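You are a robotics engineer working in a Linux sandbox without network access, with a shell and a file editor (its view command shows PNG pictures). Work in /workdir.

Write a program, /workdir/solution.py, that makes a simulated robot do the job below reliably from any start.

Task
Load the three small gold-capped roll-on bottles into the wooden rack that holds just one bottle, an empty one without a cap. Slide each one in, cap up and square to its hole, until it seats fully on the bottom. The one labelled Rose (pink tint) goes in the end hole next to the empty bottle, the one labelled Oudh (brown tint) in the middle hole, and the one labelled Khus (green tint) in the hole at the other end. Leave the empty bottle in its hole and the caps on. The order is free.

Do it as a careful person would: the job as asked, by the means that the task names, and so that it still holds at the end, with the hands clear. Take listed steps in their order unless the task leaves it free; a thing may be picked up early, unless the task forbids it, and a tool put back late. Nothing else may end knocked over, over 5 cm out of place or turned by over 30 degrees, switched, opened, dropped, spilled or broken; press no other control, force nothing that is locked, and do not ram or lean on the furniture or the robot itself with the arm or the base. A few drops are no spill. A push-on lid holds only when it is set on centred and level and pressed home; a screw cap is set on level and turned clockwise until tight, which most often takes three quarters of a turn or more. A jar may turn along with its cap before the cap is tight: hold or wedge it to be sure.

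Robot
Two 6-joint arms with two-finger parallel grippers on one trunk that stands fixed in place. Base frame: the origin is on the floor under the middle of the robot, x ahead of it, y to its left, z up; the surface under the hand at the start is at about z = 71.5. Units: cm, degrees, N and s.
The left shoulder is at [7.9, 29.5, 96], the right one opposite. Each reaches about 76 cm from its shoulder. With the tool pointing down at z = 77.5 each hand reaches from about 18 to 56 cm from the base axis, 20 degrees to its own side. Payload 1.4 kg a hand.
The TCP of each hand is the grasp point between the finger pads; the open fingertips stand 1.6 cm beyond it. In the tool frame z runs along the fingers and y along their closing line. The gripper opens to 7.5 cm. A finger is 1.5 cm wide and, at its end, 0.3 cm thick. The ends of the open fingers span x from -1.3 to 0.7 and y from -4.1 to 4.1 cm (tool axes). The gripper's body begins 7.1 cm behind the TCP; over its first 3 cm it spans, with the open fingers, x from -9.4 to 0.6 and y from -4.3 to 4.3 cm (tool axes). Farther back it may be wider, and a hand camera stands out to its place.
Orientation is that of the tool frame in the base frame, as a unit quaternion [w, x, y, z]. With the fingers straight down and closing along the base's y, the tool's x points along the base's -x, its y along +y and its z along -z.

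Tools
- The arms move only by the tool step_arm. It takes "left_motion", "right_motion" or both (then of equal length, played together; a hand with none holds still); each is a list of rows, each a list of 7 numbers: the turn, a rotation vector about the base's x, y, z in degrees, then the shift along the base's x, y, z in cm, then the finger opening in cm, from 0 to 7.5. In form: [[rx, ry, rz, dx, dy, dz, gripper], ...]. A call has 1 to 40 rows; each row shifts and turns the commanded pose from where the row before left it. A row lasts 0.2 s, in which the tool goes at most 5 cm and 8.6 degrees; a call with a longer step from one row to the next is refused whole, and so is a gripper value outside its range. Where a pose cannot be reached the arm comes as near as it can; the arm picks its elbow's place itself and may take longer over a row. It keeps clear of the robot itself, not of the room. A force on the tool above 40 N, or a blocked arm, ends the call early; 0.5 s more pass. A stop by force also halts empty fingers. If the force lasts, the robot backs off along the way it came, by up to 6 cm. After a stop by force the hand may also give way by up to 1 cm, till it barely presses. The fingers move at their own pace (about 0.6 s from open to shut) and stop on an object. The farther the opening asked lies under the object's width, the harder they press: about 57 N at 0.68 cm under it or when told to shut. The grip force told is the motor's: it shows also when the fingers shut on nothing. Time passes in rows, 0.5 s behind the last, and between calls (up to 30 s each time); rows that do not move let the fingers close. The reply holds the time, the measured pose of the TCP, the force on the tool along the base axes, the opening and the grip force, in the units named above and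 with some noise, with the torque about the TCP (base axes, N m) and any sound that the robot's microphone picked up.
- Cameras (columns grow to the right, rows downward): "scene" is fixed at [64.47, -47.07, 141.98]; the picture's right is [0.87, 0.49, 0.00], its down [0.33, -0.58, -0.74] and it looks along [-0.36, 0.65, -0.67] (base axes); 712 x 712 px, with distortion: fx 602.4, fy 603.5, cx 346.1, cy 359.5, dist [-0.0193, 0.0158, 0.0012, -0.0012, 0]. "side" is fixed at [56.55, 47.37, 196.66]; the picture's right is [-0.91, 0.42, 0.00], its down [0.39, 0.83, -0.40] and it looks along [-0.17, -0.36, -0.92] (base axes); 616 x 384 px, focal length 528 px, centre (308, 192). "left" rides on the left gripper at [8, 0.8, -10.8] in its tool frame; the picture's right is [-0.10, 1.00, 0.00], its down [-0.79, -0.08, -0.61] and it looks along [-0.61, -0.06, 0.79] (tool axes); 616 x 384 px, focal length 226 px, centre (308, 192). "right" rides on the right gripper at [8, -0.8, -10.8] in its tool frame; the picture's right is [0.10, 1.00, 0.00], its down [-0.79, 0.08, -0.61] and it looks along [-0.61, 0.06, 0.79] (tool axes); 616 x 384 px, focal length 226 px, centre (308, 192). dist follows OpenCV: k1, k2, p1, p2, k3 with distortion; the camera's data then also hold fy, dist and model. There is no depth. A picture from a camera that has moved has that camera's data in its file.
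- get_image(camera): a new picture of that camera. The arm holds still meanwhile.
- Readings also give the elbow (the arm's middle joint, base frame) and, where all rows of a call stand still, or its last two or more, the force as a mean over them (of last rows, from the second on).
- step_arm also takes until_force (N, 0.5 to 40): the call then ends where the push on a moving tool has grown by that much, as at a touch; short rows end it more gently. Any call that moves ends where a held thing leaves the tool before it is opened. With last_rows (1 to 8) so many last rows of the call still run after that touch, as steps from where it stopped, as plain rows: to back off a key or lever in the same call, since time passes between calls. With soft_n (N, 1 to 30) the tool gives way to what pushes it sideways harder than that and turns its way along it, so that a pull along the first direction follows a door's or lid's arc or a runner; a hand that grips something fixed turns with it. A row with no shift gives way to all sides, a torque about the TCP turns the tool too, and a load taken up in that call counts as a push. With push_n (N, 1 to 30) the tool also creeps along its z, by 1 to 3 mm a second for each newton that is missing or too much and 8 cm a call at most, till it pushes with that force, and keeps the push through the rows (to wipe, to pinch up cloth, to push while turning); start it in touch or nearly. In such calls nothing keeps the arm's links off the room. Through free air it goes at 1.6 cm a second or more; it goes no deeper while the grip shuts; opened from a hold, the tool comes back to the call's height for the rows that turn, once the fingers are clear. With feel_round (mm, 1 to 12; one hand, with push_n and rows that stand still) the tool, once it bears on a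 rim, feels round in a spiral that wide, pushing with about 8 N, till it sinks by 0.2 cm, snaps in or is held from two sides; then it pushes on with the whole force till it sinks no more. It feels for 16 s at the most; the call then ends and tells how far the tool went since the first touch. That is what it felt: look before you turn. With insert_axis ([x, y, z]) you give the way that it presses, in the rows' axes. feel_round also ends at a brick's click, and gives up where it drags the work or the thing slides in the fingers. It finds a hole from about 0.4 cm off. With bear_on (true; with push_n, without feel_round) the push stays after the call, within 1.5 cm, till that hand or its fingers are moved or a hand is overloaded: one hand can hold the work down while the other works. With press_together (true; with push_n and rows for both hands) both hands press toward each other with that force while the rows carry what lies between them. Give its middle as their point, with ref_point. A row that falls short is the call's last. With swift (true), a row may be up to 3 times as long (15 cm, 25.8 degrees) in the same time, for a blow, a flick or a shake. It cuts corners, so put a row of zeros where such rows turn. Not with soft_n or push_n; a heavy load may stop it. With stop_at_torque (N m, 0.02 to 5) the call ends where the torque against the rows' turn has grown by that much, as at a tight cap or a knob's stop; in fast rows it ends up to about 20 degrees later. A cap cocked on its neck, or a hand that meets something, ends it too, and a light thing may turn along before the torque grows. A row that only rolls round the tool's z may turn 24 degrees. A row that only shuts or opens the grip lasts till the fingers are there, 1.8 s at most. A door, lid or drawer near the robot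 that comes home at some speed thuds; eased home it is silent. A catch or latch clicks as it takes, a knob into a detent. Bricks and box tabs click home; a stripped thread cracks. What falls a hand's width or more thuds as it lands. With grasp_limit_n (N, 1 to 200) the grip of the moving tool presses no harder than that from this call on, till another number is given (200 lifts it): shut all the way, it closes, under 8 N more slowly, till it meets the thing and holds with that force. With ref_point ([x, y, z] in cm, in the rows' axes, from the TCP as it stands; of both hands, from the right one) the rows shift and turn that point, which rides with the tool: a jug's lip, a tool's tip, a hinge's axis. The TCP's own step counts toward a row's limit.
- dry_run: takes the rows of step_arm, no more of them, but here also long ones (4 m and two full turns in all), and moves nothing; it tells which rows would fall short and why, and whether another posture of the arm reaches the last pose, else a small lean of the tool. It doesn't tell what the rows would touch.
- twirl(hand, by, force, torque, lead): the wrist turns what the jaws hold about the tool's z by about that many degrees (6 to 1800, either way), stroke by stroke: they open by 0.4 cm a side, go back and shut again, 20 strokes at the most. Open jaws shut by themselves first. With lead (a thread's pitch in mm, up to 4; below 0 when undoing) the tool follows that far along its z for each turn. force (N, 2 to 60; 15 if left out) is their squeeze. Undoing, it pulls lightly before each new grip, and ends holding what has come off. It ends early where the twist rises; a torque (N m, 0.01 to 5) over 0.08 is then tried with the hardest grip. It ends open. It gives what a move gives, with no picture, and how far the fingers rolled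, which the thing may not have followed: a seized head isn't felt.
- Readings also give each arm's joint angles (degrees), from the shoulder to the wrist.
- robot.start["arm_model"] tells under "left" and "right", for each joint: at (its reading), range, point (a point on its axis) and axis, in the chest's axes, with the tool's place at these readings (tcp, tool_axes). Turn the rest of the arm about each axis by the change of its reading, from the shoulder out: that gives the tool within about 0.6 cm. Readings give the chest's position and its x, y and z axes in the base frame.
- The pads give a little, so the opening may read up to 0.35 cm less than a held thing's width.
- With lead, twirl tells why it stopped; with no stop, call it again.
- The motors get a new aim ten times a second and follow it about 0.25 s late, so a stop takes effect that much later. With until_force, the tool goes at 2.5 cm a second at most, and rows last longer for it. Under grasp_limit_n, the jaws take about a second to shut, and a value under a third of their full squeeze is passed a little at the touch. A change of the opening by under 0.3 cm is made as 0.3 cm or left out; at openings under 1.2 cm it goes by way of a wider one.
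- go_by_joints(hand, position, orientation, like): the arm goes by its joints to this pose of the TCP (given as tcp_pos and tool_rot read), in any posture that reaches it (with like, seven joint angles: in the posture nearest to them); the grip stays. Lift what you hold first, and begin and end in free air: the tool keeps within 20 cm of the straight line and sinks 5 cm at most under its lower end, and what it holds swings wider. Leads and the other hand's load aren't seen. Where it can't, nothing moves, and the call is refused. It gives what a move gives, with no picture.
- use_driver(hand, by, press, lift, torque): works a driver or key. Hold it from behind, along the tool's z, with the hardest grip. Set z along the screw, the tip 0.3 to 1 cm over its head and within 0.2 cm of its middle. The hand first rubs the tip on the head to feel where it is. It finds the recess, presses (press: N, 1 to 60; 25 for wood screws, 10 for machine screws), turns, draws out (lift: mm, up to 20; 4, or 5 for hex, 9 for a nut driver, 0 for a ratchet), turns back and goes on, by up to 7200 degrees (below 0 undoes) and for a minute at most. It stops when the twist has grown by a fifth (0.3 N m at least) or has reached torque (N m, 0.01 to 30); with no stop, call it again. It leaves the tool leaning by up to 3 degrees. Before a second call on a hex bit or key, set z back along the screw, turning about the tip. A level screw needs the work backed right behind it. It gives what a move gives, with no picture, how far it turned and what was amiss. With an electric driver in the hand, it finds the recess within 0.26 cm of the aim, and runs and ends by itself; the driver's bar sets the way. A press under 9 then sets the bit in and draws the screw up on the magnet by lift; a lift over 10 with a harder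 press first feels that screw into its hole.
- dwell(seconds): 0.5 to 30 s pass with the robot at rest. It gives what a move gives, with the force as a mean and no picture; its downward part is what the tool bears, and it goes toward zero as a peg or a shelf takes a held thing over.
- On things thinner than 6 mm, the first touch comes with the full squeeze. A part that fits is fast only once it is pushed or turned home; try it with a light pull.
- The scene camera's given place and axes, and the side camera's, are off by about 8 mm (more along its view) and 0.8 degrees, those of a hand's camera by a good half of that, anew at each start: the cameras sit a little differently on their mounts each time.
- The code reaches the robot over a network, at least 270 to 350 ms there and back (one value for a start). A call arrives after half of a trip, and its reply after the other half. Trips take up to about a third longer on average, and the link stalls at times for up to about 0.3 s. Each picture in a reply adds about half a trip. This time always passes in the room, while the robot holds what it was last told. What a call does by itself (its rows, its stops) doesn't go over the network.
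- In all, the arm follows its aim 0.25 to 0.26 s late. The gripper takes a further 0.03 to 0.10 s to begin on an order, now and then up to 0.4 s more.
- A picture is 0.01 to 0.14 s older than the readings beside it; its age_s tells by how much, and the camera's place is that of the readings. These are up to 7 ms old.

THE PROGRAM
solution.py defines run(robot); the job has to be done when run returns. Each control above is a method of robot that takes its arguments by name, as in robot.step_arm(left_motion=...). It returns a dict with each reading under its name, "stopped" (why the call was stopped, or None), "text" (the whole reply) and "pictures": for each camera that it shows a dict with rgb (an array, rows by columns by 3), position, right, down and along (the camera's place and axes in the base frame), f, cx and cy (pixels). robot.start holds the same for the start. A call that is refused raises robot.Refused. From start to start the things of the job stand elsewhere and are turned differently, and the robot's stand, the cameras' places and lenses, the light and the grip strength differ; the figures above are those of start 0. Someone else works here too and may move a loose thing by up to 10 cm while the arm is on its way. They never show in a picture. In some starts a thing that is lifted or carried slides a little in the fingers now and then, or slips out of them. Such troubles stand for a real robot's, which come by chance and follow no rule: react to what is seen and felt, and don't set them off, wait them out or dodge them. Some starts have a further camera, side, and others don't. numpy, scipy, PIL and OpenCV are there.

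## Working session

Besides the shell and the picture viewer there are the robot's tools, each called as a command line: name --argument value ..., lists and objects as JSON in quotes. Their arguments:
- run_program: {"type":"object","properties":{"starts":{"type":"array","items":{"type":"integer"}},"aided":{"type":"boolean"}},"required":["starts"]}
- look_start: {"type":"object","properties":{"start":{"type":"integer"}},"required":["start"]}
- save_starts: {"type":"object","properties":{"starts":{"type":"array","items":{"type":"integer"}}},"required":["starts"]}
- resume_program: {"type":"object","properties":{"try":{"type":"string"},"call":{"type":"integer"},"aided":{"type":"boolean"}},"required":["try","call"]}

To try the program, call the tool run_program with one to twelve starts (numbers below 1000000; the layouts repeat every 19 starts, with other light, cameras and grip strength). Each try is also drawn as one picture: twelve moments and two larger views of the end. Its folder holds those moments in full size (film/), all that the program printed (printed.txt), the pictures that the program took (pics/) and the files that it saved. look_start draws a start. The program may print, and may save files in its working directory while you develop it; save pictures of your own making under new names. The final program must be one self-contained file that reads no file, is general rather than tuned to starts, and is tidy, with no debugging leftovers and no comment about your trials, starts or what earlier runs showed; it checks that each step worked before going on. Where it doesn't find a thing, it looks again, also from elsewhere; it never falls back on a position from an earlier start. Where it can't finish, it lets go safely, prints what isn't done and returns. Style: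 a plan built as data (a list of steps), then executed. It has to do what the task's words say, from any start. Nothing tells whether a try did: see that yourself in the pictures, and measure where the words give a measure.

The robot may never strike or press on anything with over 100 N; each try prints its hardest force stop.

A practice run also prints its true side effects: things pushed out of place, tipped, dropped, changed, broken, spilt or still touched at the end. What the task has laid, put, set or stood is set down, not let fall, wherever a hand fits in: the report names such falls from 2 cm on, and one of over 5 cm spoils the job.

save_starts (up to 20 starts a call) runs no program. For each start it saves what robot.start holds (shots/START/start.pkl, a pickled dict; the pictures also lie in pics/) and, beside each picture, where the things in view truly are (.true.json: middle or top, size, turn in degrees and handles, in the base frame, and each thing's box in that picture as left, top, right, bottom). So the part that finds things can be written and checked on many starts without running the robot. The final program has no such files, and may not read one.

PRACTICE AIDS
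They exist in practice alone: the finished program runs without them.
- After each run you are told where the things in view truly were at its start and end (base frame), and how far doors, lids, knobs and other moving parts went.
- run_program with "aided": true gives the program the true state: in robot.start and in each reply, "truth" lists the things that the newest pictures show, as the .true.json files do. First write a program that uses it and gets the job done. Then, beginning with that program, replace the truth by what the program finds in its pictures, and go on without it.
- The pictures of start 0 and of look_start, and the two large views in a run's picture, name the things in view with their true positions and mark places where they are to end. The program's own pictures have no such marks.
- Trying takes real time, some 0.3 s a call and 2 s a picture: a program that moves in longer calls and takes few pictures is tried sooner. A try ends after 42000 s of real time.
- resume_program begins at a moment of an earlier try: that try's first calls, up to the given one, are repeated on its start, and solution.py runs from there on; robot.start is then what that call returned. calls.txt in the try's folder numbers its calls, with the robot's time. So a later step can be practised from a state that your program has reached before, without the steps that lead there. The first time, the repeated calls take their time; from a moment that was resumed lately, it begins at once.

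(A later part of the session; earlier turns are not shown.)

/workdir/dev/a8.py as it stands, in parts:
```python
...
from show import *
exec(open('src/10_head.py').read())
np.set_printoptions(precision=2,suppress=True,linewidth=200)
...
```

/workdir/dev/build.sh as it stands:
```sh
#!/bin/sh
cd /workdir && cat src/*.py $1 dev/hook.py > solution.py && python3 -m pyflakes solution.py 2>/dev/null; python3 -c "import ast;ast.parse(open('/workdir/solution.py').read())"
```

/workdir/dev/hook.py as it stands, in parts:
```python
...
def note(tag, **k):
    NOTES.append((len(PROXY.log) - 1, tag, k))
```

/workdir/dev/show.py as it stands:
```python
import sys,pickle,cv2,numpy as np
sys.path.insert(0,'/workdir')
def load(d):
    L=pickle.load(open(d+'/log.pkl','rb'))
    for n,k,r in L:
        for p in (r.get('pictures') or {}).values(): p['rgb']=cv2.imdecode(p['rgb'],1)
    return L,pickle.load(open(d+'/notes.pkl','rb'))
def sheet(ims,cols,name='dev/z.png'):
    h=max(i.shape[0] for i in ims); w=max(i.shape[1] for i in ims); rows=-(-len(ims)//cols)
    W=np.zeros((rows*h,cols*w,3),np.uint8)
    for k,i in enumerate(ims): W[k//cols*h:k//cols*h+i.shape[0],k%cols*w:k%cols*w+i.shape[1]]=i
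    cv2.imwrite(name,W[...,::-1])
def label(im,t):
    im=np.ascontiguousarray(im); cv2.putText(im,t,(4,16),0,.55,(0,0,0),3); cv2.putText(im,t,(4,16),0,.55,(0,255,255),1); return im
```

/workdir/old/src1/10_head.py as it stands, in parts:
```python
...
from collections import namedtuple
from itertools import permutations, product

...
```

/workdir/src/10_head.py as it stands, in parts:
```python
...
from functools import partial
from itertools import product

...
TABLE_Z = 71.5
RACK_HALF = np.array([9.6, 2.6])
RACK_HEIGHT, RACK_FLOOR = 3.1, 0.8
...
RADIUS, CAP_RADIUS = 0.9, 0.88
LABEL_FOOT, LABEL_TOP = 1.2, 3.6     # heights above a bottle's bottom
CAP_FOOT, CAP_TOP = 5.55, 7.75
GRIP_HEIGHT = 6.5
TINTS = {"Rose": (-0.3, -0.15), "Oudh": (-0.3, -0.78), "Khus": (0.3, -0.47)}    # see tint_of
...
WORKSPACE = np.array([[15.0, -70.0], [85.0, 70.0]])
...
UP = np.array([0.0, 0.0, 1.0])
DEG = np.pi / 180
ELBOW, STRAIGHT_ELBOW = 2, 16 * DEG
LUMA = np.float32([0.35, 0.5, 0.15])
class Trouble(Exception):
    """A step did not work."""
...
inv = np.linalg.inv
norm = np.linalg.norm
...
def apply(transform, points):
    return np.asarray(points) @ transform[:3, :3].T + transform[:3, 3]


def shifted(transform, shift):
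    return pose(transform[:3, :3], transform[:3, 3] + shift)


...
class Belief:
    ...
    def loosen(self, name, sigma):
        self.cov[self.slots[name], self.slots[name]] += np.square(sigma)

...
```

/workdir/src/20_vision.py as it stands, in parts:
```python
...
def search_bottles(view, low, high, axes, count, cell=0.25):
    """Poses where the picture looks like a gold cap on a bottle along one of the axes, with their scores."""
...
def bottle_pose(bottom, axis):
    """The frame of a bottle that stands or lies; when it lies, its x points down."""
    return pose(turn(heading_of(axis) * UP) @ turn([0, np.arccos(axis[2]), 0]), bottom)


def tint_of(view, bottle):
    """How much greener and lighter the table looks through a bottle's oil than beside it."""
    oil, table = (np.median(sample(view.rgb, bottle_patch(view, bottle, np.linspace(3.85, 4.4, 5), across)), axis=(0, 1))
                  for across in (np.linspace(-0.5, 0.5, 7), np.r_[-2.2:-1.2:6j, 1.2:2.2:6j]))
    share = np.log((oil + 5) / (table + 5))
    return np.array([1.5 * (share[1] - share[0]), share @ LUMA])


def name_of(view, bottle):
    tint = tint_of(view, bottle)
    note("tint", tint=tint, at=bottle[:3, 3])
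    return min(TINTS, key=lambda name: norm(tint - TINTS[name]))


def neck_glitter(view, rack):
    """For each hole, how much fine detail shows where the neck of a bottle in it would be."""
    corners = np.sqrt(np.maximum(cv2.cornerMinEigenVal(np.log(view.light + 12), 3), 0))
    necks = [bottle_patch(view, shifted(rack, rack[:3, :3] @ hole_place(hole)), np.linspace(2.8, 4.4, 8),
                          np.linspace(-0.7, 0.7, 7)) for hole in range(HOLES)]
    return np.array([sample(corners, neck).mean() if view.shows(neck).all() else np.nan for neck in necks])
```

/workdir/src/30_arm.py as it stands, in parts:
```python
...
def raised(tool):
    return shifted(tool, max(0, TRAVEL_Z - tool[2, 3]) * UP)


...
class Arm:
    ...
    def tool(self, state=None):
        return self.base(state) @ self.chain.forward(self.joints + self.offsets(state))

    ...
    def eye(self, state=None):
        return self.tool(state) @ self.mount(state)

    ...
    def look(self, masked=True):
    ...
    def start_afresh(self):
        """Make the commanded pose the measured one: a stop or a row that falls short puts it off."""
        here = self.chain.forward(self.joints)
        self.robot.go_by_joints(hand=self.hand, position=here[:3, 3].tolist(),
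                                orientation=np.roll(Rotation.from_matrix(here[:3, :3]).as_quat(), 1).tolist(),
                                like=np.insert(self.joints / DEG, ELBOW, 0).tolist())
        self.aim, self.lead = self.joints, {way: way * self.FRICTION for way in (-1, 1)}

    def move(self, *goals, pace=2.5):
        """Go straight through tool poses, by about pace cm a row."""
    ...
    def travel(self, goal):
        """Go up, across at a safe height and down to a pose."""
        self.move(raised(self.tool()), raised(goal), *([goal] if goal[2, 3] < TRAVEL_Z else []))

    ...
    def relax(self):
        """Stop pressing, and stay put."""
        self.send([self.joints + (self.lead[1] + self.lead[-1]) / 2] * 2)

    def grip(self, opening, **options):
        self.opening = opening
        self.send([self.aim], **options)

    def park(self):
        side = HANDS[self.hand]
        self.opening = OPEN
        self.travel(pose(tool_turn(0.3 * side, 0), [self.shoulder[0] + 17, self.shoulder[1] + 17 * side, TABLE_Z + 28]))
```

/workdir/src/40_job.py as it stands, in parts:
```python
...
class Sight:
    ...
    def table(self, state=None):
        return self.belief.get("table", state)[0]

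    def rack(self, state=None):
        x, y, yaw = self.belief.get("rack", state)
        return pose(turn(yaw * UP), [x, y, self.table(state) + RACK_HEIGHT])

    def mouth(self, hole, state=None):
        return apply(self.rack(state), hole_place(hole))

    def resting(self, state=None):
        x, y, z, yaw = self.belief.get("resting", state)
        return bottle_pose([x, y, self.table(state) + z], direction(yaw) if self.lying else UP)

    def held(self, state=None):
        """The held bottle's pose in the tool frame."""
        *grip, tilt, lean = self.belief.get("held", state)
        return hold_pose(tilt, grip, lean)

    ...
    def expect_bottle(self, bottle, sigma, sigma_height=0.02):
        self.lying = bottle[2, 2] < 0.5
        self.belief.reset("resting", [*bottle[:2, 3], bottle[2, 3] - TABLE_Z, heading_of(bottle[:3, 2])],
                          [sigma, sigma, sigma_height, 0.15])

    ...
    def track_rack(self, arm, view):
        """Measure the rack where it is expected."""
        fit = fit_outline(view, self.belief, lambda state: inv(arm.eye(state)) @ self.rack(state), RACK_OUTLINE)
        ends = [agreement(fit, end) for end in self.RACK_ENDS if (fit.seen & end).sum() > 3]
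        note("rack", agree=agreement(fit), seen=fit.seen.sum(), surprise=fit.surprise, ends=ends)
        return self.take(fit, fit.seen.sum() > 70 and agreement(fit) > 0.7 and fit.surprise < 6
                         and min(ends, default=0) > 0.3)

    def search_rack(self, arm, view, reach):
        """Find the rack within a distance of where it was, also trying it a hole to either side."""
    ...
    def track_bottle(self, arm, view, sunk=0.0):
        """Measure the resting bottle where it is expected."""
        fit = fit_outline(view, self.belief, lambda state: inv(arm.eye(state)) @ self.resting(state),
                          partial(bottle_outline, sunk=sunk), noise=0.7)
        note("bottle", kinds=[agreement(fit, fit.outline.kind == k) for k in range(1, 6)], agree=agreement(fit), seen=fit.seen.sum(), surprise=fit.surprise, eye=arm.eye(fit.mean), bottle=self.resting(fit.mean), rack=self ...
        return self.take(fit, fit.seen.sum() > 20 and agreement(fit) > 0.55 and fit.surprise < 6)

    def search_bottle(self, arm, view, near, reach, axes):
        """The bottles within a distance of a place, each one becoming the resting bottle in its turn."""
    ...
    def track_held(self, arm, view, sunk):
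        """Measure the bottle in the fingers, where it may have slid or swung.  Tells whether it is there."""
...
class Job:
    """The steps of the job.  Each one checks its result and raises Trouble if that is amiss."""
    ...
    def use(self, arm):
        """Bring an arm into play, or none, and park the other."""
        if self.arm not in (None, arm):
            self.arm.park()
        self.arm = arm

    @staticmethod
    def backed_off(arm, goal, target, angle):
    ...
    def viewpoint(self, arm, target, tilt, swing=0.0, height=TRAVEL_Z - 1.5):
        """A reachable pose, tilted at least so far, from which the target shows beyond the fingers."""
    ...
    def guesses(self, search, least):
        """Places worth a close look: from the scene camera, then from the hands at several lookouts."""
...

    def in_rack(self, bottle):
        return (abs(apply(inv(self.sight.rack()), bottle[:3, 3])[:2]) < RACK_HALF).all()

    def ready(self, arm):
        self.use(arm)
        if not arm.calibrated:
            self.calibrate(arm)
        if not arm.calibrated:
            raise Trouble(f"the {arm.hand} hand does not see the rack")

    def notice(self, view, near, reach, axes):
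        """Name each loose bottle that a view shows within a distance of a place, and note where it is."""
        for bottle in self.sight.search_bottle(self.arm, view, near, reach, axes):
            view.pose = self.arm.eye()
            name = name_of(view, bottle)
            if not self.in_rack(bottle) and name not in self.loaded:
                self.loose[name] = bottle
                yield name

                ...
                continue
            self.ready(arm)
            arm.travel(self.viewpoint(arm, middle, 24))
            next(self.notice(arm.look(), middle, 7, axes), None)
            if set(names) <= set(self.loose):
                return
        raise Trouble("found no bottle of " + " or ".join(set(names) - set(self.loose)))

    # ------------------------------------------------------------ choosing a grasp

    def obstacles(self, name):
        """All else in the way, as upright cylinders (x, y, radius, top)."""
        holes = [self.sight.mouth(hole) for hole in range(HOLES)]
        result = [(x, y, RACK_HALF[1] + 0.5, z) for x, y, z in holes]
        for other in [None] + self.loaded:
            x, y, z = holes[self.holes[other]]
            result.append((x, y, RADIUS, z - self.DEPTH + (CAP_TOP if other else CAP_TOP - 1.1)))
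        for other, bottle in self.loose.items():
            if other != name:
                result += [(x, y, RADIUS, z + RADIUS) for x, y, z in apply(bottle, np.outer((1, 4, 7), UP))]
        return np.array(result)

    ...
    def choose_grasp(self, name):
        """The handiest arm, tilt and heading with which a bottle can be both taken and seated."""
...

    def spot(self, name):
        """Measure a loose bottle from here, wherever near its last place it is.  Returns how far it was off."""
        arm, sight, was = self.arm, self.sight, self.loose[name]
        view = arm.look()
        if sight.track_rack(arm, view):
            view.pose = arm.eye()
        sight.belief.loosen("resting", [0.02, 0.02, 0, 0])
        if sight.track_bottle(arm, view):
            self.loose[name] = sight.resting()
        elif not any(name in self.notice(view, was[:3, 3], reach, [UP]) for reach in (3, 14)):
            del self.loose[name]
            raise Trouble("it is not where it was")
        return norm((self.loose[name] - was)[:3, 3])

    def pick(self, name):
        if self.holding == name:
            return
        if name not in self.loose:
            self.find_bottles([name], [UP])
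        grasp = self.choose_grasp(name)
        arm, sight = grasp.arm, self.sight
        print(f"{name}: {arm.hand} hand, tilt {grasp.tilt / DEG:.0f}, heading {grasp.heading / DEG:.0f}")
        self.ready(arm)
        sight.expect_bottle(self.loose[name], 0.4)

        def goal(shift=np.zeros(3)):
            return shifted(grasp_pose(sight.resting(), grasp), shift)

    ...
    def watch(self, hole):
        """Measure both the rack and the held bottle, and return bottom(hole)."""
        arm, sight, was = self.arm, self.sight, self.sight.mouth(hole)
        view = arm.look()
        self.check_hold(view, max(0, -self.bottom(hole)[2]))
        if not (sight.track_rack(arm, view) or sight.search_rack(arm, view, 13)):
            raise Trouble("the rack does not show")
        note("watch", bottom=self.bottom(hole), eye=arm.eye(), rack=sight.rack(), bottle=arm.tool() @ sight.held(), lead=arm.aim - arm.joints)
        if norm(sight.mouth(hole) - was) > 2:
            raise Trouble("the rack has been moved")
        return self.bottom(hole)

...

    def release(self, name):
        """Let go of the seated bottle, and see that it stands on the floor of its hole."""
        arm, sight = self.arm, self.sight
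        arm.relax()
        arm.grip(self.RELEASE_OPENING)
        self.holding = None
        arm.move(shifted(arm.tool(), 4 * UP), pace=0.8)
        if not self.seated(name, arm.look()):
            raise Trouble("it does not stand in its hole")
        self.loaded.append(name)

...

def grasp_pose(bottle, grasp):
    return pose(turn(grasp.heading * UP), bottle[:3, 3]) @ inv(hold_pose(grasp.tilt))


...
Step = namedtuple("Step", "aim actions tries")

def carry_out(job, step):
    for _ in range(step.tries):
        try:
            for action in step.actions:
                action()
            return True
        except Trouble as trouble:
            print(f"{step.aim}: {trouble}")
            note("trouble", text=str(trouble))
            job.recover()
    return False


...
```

View /workdir/start0/pics/000_scene.png

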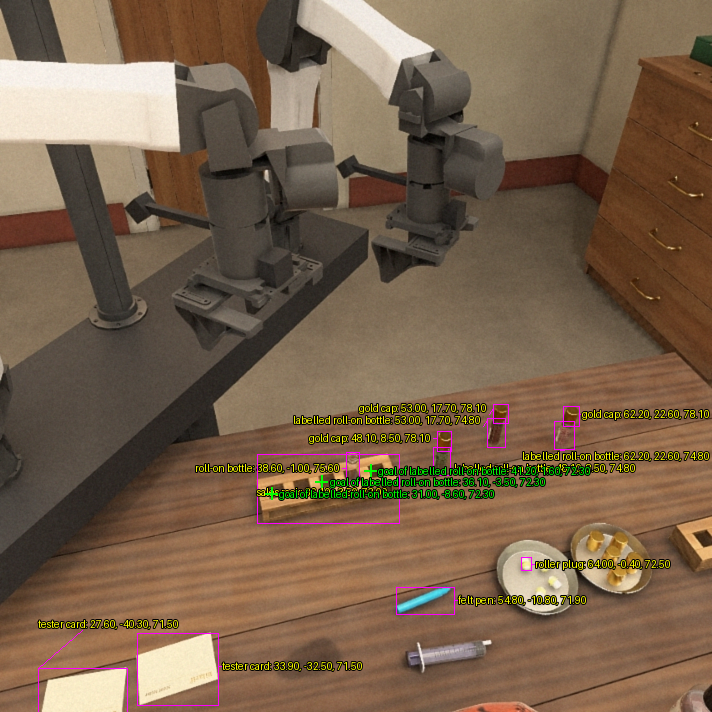

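```bash
cd /workdir && cat dev/t3.py dev/zoom.py dev/brief.py; ls dev; ls shots | head -30
```

```text
# offline: resting-bottle fits with feature variants
import sys,glob,os; sys.path.insert(0,'dev')
from show import *
import solution as S
from solution import *
np.set_printoptions(precision=2,suppress=True,linewidth=200)
if not os.path.exists('dev/rest.pkl'):
    D=[]
    for d in sorted(glob.glob('runs/00[678]*')):
        L,N=load(d); T0=L[0][2]['truth']; rk=[t for t in T0 if t['name']=='sales rack'][0]['centre']
        seated={i for i,t,k in N if t=='seated'}; rackok={i for i,t,k in N if t=='rack' and k['seen']>100 and k['agree']>.8}; done=set(); cnt={}
        for i,t,k in N:
            if t=='bottle' and i not in seated and i not in done and k['width']>3:
                done.add(i); rel=k['bottle'][:3,3]-k['rack'][:3,3]; which=int(np.argmin([abs(norm(rel[:2])-x) for x in (17,27.2,36.9)]))
                cnt[which]=cnt.get(which,0)+1
                if cnt[which]>6: continue
                tru=None
                if i in rackok and which==0:
                    R=k['rack']; tru=R[:3,3]+turn(wrap(heading_of(R[:3,0])-np.pi/4,np.pi)*UP)@[12.02,12.02,-3.1]
                D.append((d[5:],i,which,list(L[i][2]['pictures'].values())[0],k['eye'],k['bottle'],k['rack'][2,3]-3.1,tru))
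    pickle.dump(D,open('dev/rest.pkl','wb'))
D=pickle.load(open('dev/rest.pkl','rb'))
def fit(v,p):
    b=Belief(); b.reset('r',p,[.4,.4,.06])
    f=fit_outline(v,b,lambda s: inv(v.pose)@pose(np.eye(3),s),bottle_outline,noise=.7); return f
R={}; E=[]; NEG=[]
rng=np.random.default_rng(0)
for d,i,w,pic,eye,b,tz,tru in D:
    v=View(pic); v.pose=eye; p=np.r_[b[:2,3]+rng.normal(0,.15,2),tz]; f=fit(v,p)
    R.setdefault((d,w),[]).append([agreement(f)]+[agreement(f,f.outline.kind==k) for k in (GOLD,PAPER)]+[norm(f.mean[:2]-b[:2,3])])
    if tru is not None: h=unit((tru-eye[:3,3])*[1,1,0]); E.append([(f.mean-tru)@h,(f.mean-tru)[2]])
    if i%3==0: NEG.append(agreement(fit(v,p+3*direction(rng.uniform(0,6.3)))))
for d in sorted({k[0] for k in R}): print(d,*[np.r_[np.min(R[d,w],0)[:3],np.max(R[d,w],0)[3]] for w in range(3) if (d,w) in R])
print('err',np.mean(E,0),np.std(E,0),'neg',np.sort(NEG)[-8:])
import sys; sys.path.insert(0,'/workdir/dev')
from show import *
import importlib, solution as S
COL=[(255,255,0),(0,128,255),(255,0,255),(0,255,0),(0,255,255)]
def zoom(view,seen_as,sunk=0,Z=5,w=60,h=150,txt='',draw=True):
    c=view.pixels(S.apply(seen_as,[[0,0,4]]))[0]
    x0,y0=int(c[0]-w/2),int(c[1]-h/2)
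    M=np.float32([[1/Z,0,x0],[0,1/Z,y0]])
    im=cv2.warpAffine(view.rgb,M,(w*Z,h*Z),flags=cv2.INTER_CUBIC|cv2.WARP_INVERSE_MAP).clip(0,255).astype(np.uint8)
    if draw:
        o=S.bottle_outline(seen_as,sunk); P=view.pixels(S.apply(seen_as,o.points))
        for p,k in zip(P,o.kind): cv2.circle(im,(int((p[0]-x0)*Z),int((p[1]-y0)*Z)),1,COL[k],-1)
    return label(im,txt)
if __name__=='__main__':
    ims=[]
    for a in sys.argv[1:]:
        d,ids=a.split(':'); L,N=load('runs/'+d)
        for i in map(int,ids.split(',')):
            v=S.View(list(L[i][2]['pictures'].values())[0]); sa=None; sunk=0
            for j,t,k in N:
                if j!=i: continue
                if t=='bottle': sa=S.inv(k['eye'])@k['bottle']
                if t=='held': mount=k['mount']; sunk=k['sunk']
                if t in('held','slid'): sa=S.inv(mount)@S.hold_pose(k['after'][3],k['after'][:3],k['after'][4])
            ims.append(zoom(v,sa,sunk,txt='%s %d'%(d[-7:],i)))
    sheet(ims,min(6,len(ims)))
import sys; sys.path.insert(0,'/workdir/dev')
import pickle, numpy as np
np.set_printoptions(precision=2,suppress=True,linewidth=220)
for d in sys.argv[1:]:
    N=pickle.load(open(d+'/notes.pkl','rb')); print('==',d); eye=None
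    for i,t,k in N:
        if t=='watch':
            h=k['bottle'][:2,3]-k['eye'][:2,3]; h/=np.linalg.norm(h); b=k['bottom']
            print('(%d %.2f %.2f %.2f)'%(i,b[:2]@h,b[:2]@[-h[1],h[0]],b[2]),end=' ')
        elif t=='pick miss': print('pick',k['miss'],end=' ')
        elif t=='slid': print('SLID %d %.2f %g m%.2f'%(i,k['slide'],k['swing'],k['match']),end=' ')
        elif t=='on the rim': print('RIM',end=' ')
        elif t=='seated': print('SEATED',k['found'],k['at'])
        elif t=='trouble': print('TROUBLE',i,k['text'])
    print()
a1.py
a10.py
a11.py
a12.py
a13.py
a14.py
a15.py
a16.py
a17.py
a18.py
a19.py
a2.py
a20.py
a3.py
a30.py
a4.py
a5.py
a6.py
a7.py
a8.py
a9.py
brief.py
build.sh
common.py
eyes.pkl
hook.py
lib.py
notes.py
p1.py
p2.py
p3.py
p4.py
p5.py
rest.pkl
sheet0.png
sheet1.png
sheet2.png
sheet3.png
show.py
t1.py
t2.py
t3.py
tab.py
truth.py
z.png
z2.png
zoom.py
0
1
10
11
12
13
14
15
16
17
18
2
3
4
5
6
7
8
9
```

```bash
cd /workdir && cp -r src old/src3 && python3 - <<'EOF'
import re
p='src/40_job.py'; s=open(p).read()
def rep(a,b,cnt=1):
    global s
    assert s.count(a)>=1,(a)
    s=s.replace(a,b,cnt)

# --- identity of loose bottles
a=s.index("    def in_rack(self, bottle):"); b=s.index("    def ready(self, arm):")
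s=s[:a]+'''    def find_rack_again(self):
        """Look for the rack round its last place, from higher up and from several sides."""
        for swing in (0, 35, -35):
            goal = self.viewpoint(self.arm, self.sight.rack()[:3, 3], 20, swing * DEG, TABLE_Z + 23)
            if goal is not None:
                self.arm.travel(goal)
                if self.sight.search_rack(self.arm, self.arm.look(), 13):
                    return
        raise Trouble("the rack does not show")

'''+s[b:]
a=s.index("    def notice(self, view"); b=s.index("    # ------------------------------------------------------------ choosing a grasp")
s=s[:a]+'''    def is_new(self, bottle, found=()):
        """Whether a bottle is neither in the rack nor one of those known."""
        middle = apply(bottle, MIDDLE)
        return ((abs(apply(inv(self.sight.rack()), middle)[:2]) > RACK_HALF).any()
                and all(norm(apply(other, MIDDLE) - middle) > 2.2 for other in [*self.loose.values(), *found]))

    def new_bottle(self, view, near, reach, axes, found=()):
        """The pose and tint of a new bottle that a view shows within a distance of a place, or None."""
        for bottle in self.sight.search_bottle(self.arm, view, near, reach, axes):
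            if self.is_new(bottle, found):
                view.pose = self.arm.eye()
                note("tint", tint=tint_of(view, bottle), at=bottle[:3, 3])
                return bottle, tint_of(view, bottle)
        return None

    def find_bottles(self, axes):
        """Look closely at each likely place until the missing bottles are found, and name them by their tints."""
        missing, bottles, tints = [name for name in TINTS if name not in [*self.loose, *self.loaded]], [], []
        for guess in self.guesses(lambda view: search_bottles(view, *WORKSPACE, axes, 6), 0.25):
            middle = apply(guess, MIDDLE)
            arm = next((arm for arm in sorted(self.arms, key=lambda arm: not arm.calibrated)
                        if self.viewpoint(arm, middle, 24) is not None), None)
            if arm is None or not self.is_new(guess, bottles):
                continue
            self.ready(arm)
            arm.travel(self.viewpoint(arm, middle, 24))
            found = self.new_bottle(arm.look(), middle, 7, axes, bottles)
            if found:
                bottles.append(found[0])
                tints.append(found[1])
            if len(bottles) == len(missing):
                break
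        names = min(permutations(missing, len(bottles)),
                    key=lambda names: sum(norm(tint - TINTS[name]) ** 2 for name, tint in zip(names, tints)))
        self.loose.update(zip(names, bottles))

'''+s[b:]
rep('''        for other in [None] + self.loaded:
            x, y, z = holes[self.holes[other]]
            result.append((x, y, RADIUS, z - self.DEPTH + (CAP_TOP if other else CAP_TOP - 1.1)))
''','''        for other in self.holes.keys() - {name}:
            x, y, z = holes[self.holes[other]]
            result.append((x, y, RADIUS, z - self.DEPTH + (CAP_TOP if other else BARE_TOP)))
''')
a=s.index("    def spot(self, name):"); b=s.index("        grasp = self.choose_grasp(name)")
s=s[:a]+'''    def spot(self, name):
        """Measure a loose bottle from here, wherever near its last place it is.  Returns how far it was off."""
        arm, sight = self.arm, self.sight
        view = arm.look()
        was = self.loose.pop(name)
        if sight.track_rack(arm, view):
            view.pose = arm.eye()
        sight.belief.loosen("resting", [0.02, 0.02, 0, 0])
        if not sight.track_bottle(arm, view):
            found = next(filter(None, (self.new_bottle(view, was[:3, 3], reach, [UP]) for reach in (3, 14))), None)
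            if found is None or not may_be(name, found[1]):
                raise Trouble("it is not where it was")
        self.loose[name] = sight.resting()
        return norm((self.loose[name] - was)[:3, 3])

    def pick(self, name):
        if self.holding == name:
            return
        if self.holding:
            raise Trouble("the hand is not free")
        if name not in self.loose:
            self.find_bottles([UP])
        if name not in self.loose:
            raise Trouble("it is nowhere to be seen")
'''+s[b:]
rep('''        if not (sight.track_rack(arm, view) or sight.search_rack(arm, view, 13)):
            raise Trouble("the rack does not show")
        note("watch"''','''        if not (sight.track_rack(arm, view) or sight.search_rack(arm, view, 13)):
            self.find_rack_again()
            raise Trouble("the rack was lost from view")
        note("watch"''')
a=s.index("    def release(self, name):"); b=s.index("def grasp_pose(")
s=s[:a]+'''    def let_go(self):
        self.arm.relax()
        self.arm.grip(self.RELEASE_OPENING)
        self.holding = None
        self.arm.move(shifted(self.arm.tool(), 4 * UP), pace=0.8)

    def release(self, name):
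        self.let_go()
        self.loaded.append(name)
        self.check_seated([name], self.arm.look())

    def seated(self, name, view):
        """Whether a view shows a capped bottle standing on the floor of the hole for that name."""
        arm, sight = self.arm, self.sight
        x, y, _ = sight.mouth(self.holes[name])
        sight.expect_bottle(bottle_pose([x, y, TABLE_Z + RACK_FLOOR], UP), 0.15, 0.4)
        found = sight.track_bottle(arm, view, self.DEPTH)
        note("seated", found=found, at=sight.resting()[:3, 3] - sight.mouth(self.holes[name]))
        return found and sight.resting()[2, 3] < sight.table() + RACK_FLOOR + 0.5

    def check_seated(self, names, view=None):
        """See that the named bottles stand in their holes, if need be from several sides."""
        arm, sight = self.arm, self.sight

        def views():
            if view is not None:
                yield view
            for swing in (0, 30, -30):
                goal = self.viewpoint(arm, sight.rack()[:3, 3], 32, swing * DEG)
                if goal is not None:
                    arm.travel(goal)
                    yield arm.look()

        for seen in views():
            if sight.track_rack(arm, seen) or sight.search_rack(arm, seen, 13):
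                names = [name for name in names if not self.seated(name, seen)]
            if not names:
                return
        self.loaded = [name for name in self.loaded if name not in names]
        raise Trouble(" and ".join(names) + " not seen standing in the rack")

    def put_back(self):
        """Stand a bottle that is still held on the table again, where it was taken."""
        if self.holding:
            arm, sight, name = self.arm, self.sight, self.holding
            arm.travel(shifted(self.taken_from, 3 * UP) @ inv(sight.held()))
            sight.track_held(arm, arm.look(), 0)
            arm.move(shifted(self.taken_from, -0.4 * UP) @ inv(sight.held()), pace=0.4)
            self.loose[name] = bottle_pose(self.taken_from[:3, 3], UP)
            self.let_go()

    def recover(self):
        """Get the hand up and clear after trouble."""
        arm = self.arm
        if self.holding and arm.width < RADIUS:
            self.holding = None
        if arm is not None:
            if not self.holding:
                arm.opening = max(arm.opening, self.RELEASE_OPENING)
            arm.move(raised(arm.tool()), pace=1.2)
            arm.start_afresh()


'''+s[b:]
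a=s.index("def carry_out(job, step):")
s=s[:a]+'''def attempt(job, aim, actions):
    try:
        for action in actions:
            action()
    except (Trouble, job.robot.Refused) as trouble:
        print(f"{aim}: {trouble}")
        note("trouble", text=str(trouble))
        return False
    return True


def carry_out(job, step):
    for _ in range(step.tries):
        if attempt(job, step.aim, step.actions):
            return True
        attempt(job, "back off", [job.recover])
    return False


def loading_plan(job):
    """Steps for the bottles that are not in the rack yet, the nearest to it first."""
    def distance(name):
        return norm(job.loose[name][:3, 3] - job.sight.rack()[:3, 3]) if name in job.loose else np.inf

    plan = []
    for name in sorted(TINTS.keys() - set(job.loaded), key=distance):
        plan += [Step(f"load {name}", [partial(action, name) for action in (job.pick, job.insert, job.release)], 4),
                 Step(f"put {name} back", [job.put_back], 2)]
    return plan + [Step("check the rack", [lambda: job.check_seated(job.loaded)], 1)]


def run(robot):
    job = Job(robot)
    survey = [Step("clear the view", [job.park_both], 2),
              Step("find the rack", [job.find_rack], 2),
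              Step("find the bottles", [partial(job.find_bottles, [UP])], 2)]
    if all(carry_out(job, step) for step in survey):
        for _ in range(2):
            for step in loading_plan(job):
                carry_out(job, step)
            if len(job.loaded) == len(TINTS):
                break
    carry_out(job, Step("clear the hands", [partial(job.use, None)], 2))
    undone = [name for name in TINTS if name not in job.loaded]
    print("Not loaded: " + ", ".join(undone) if undone else "All three bottles are seated.")
'''
rep('''        if self.arm not in (None, arm):
            self.arm.park()
''','''        if self.arm not in (None, arm):
            if self.holding:
                raise Trouble("the hand is not free")
            self.arm.park()
''')
open(p,'w').write(s)

p='src/20_vision.py'; s=open(p).read()
a=s.index("def name_of("); b=s.index("def neck_glitter")
s=s[:a]+'''def may_be(name, tint):
    """Whether a tint fits a name about as well as any other."""
    return norm(tint - TINTS[name]) < min(norm(tint - other) for other in TINTS.values()) + 0.2


'''+s[b:]
open(p,'w').write(s)
p='src/10_head.py'; s=open(p).read()
rep("from itertools import product","from itertools import permutations, product")
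rep("CAP_FOOT, CAP_TOP = 5.55, 7.75\n","CAP_FOOT, CAP_TOP, BARE_TOP = 5.55, 7.75, 6.65\n")
rep("DEG = np.pi / 180\n","MIDDLE = CAP_TOP / 2 * UP\nDEG = np.pi / 180\n")
open(p,'w').write(s)
EOF
dev/build.sh; python3 - <<'EOF'
import pickle,numpy as np
s=pickle.load(open('/workdir/shots/0/start.pkl','rb'))
for h in('left','right'): print(h,s['arm_model'][h]['range'],s['arm_model'][h]['axis'])
EOF
```

```text
left [[-148.0, 173.0], [-88.0, 118.0], [0.0, 0.0], [2.0, 175.0], [-88.0, 88.0], [2.0, 178.0], [-118.0, 118.0]] [[0.0, 0.0, -1.0], [0.2511, 0.968, 0.0], [0.0, 0.0, 0.0], [0.2511, 0.968, 0.0], [0.2511, 0.968, 0.0], [0.9679, -0.2511, -0.0115], [0.0091, -0.0107, 0.9999]]
right [[-148.0, 173.0], [-88.0, 118.0], [0.0, 0.0], [2.0, 175.0], [-88.0, 88.0], [2.0, 178.0], [-118.0, 118.0]] [[0.0, 0.0, 1.0], [-0.6691, 0.7432, 0.0], [0.0, 0.0, 0.0], [-0.6691, 0.7432, 0.0], [-0.6691, 0.7432, 0.0], [-0.7432, -0.6691, 0.0092], [-0.011, -0.0016, -0.9999]]
```

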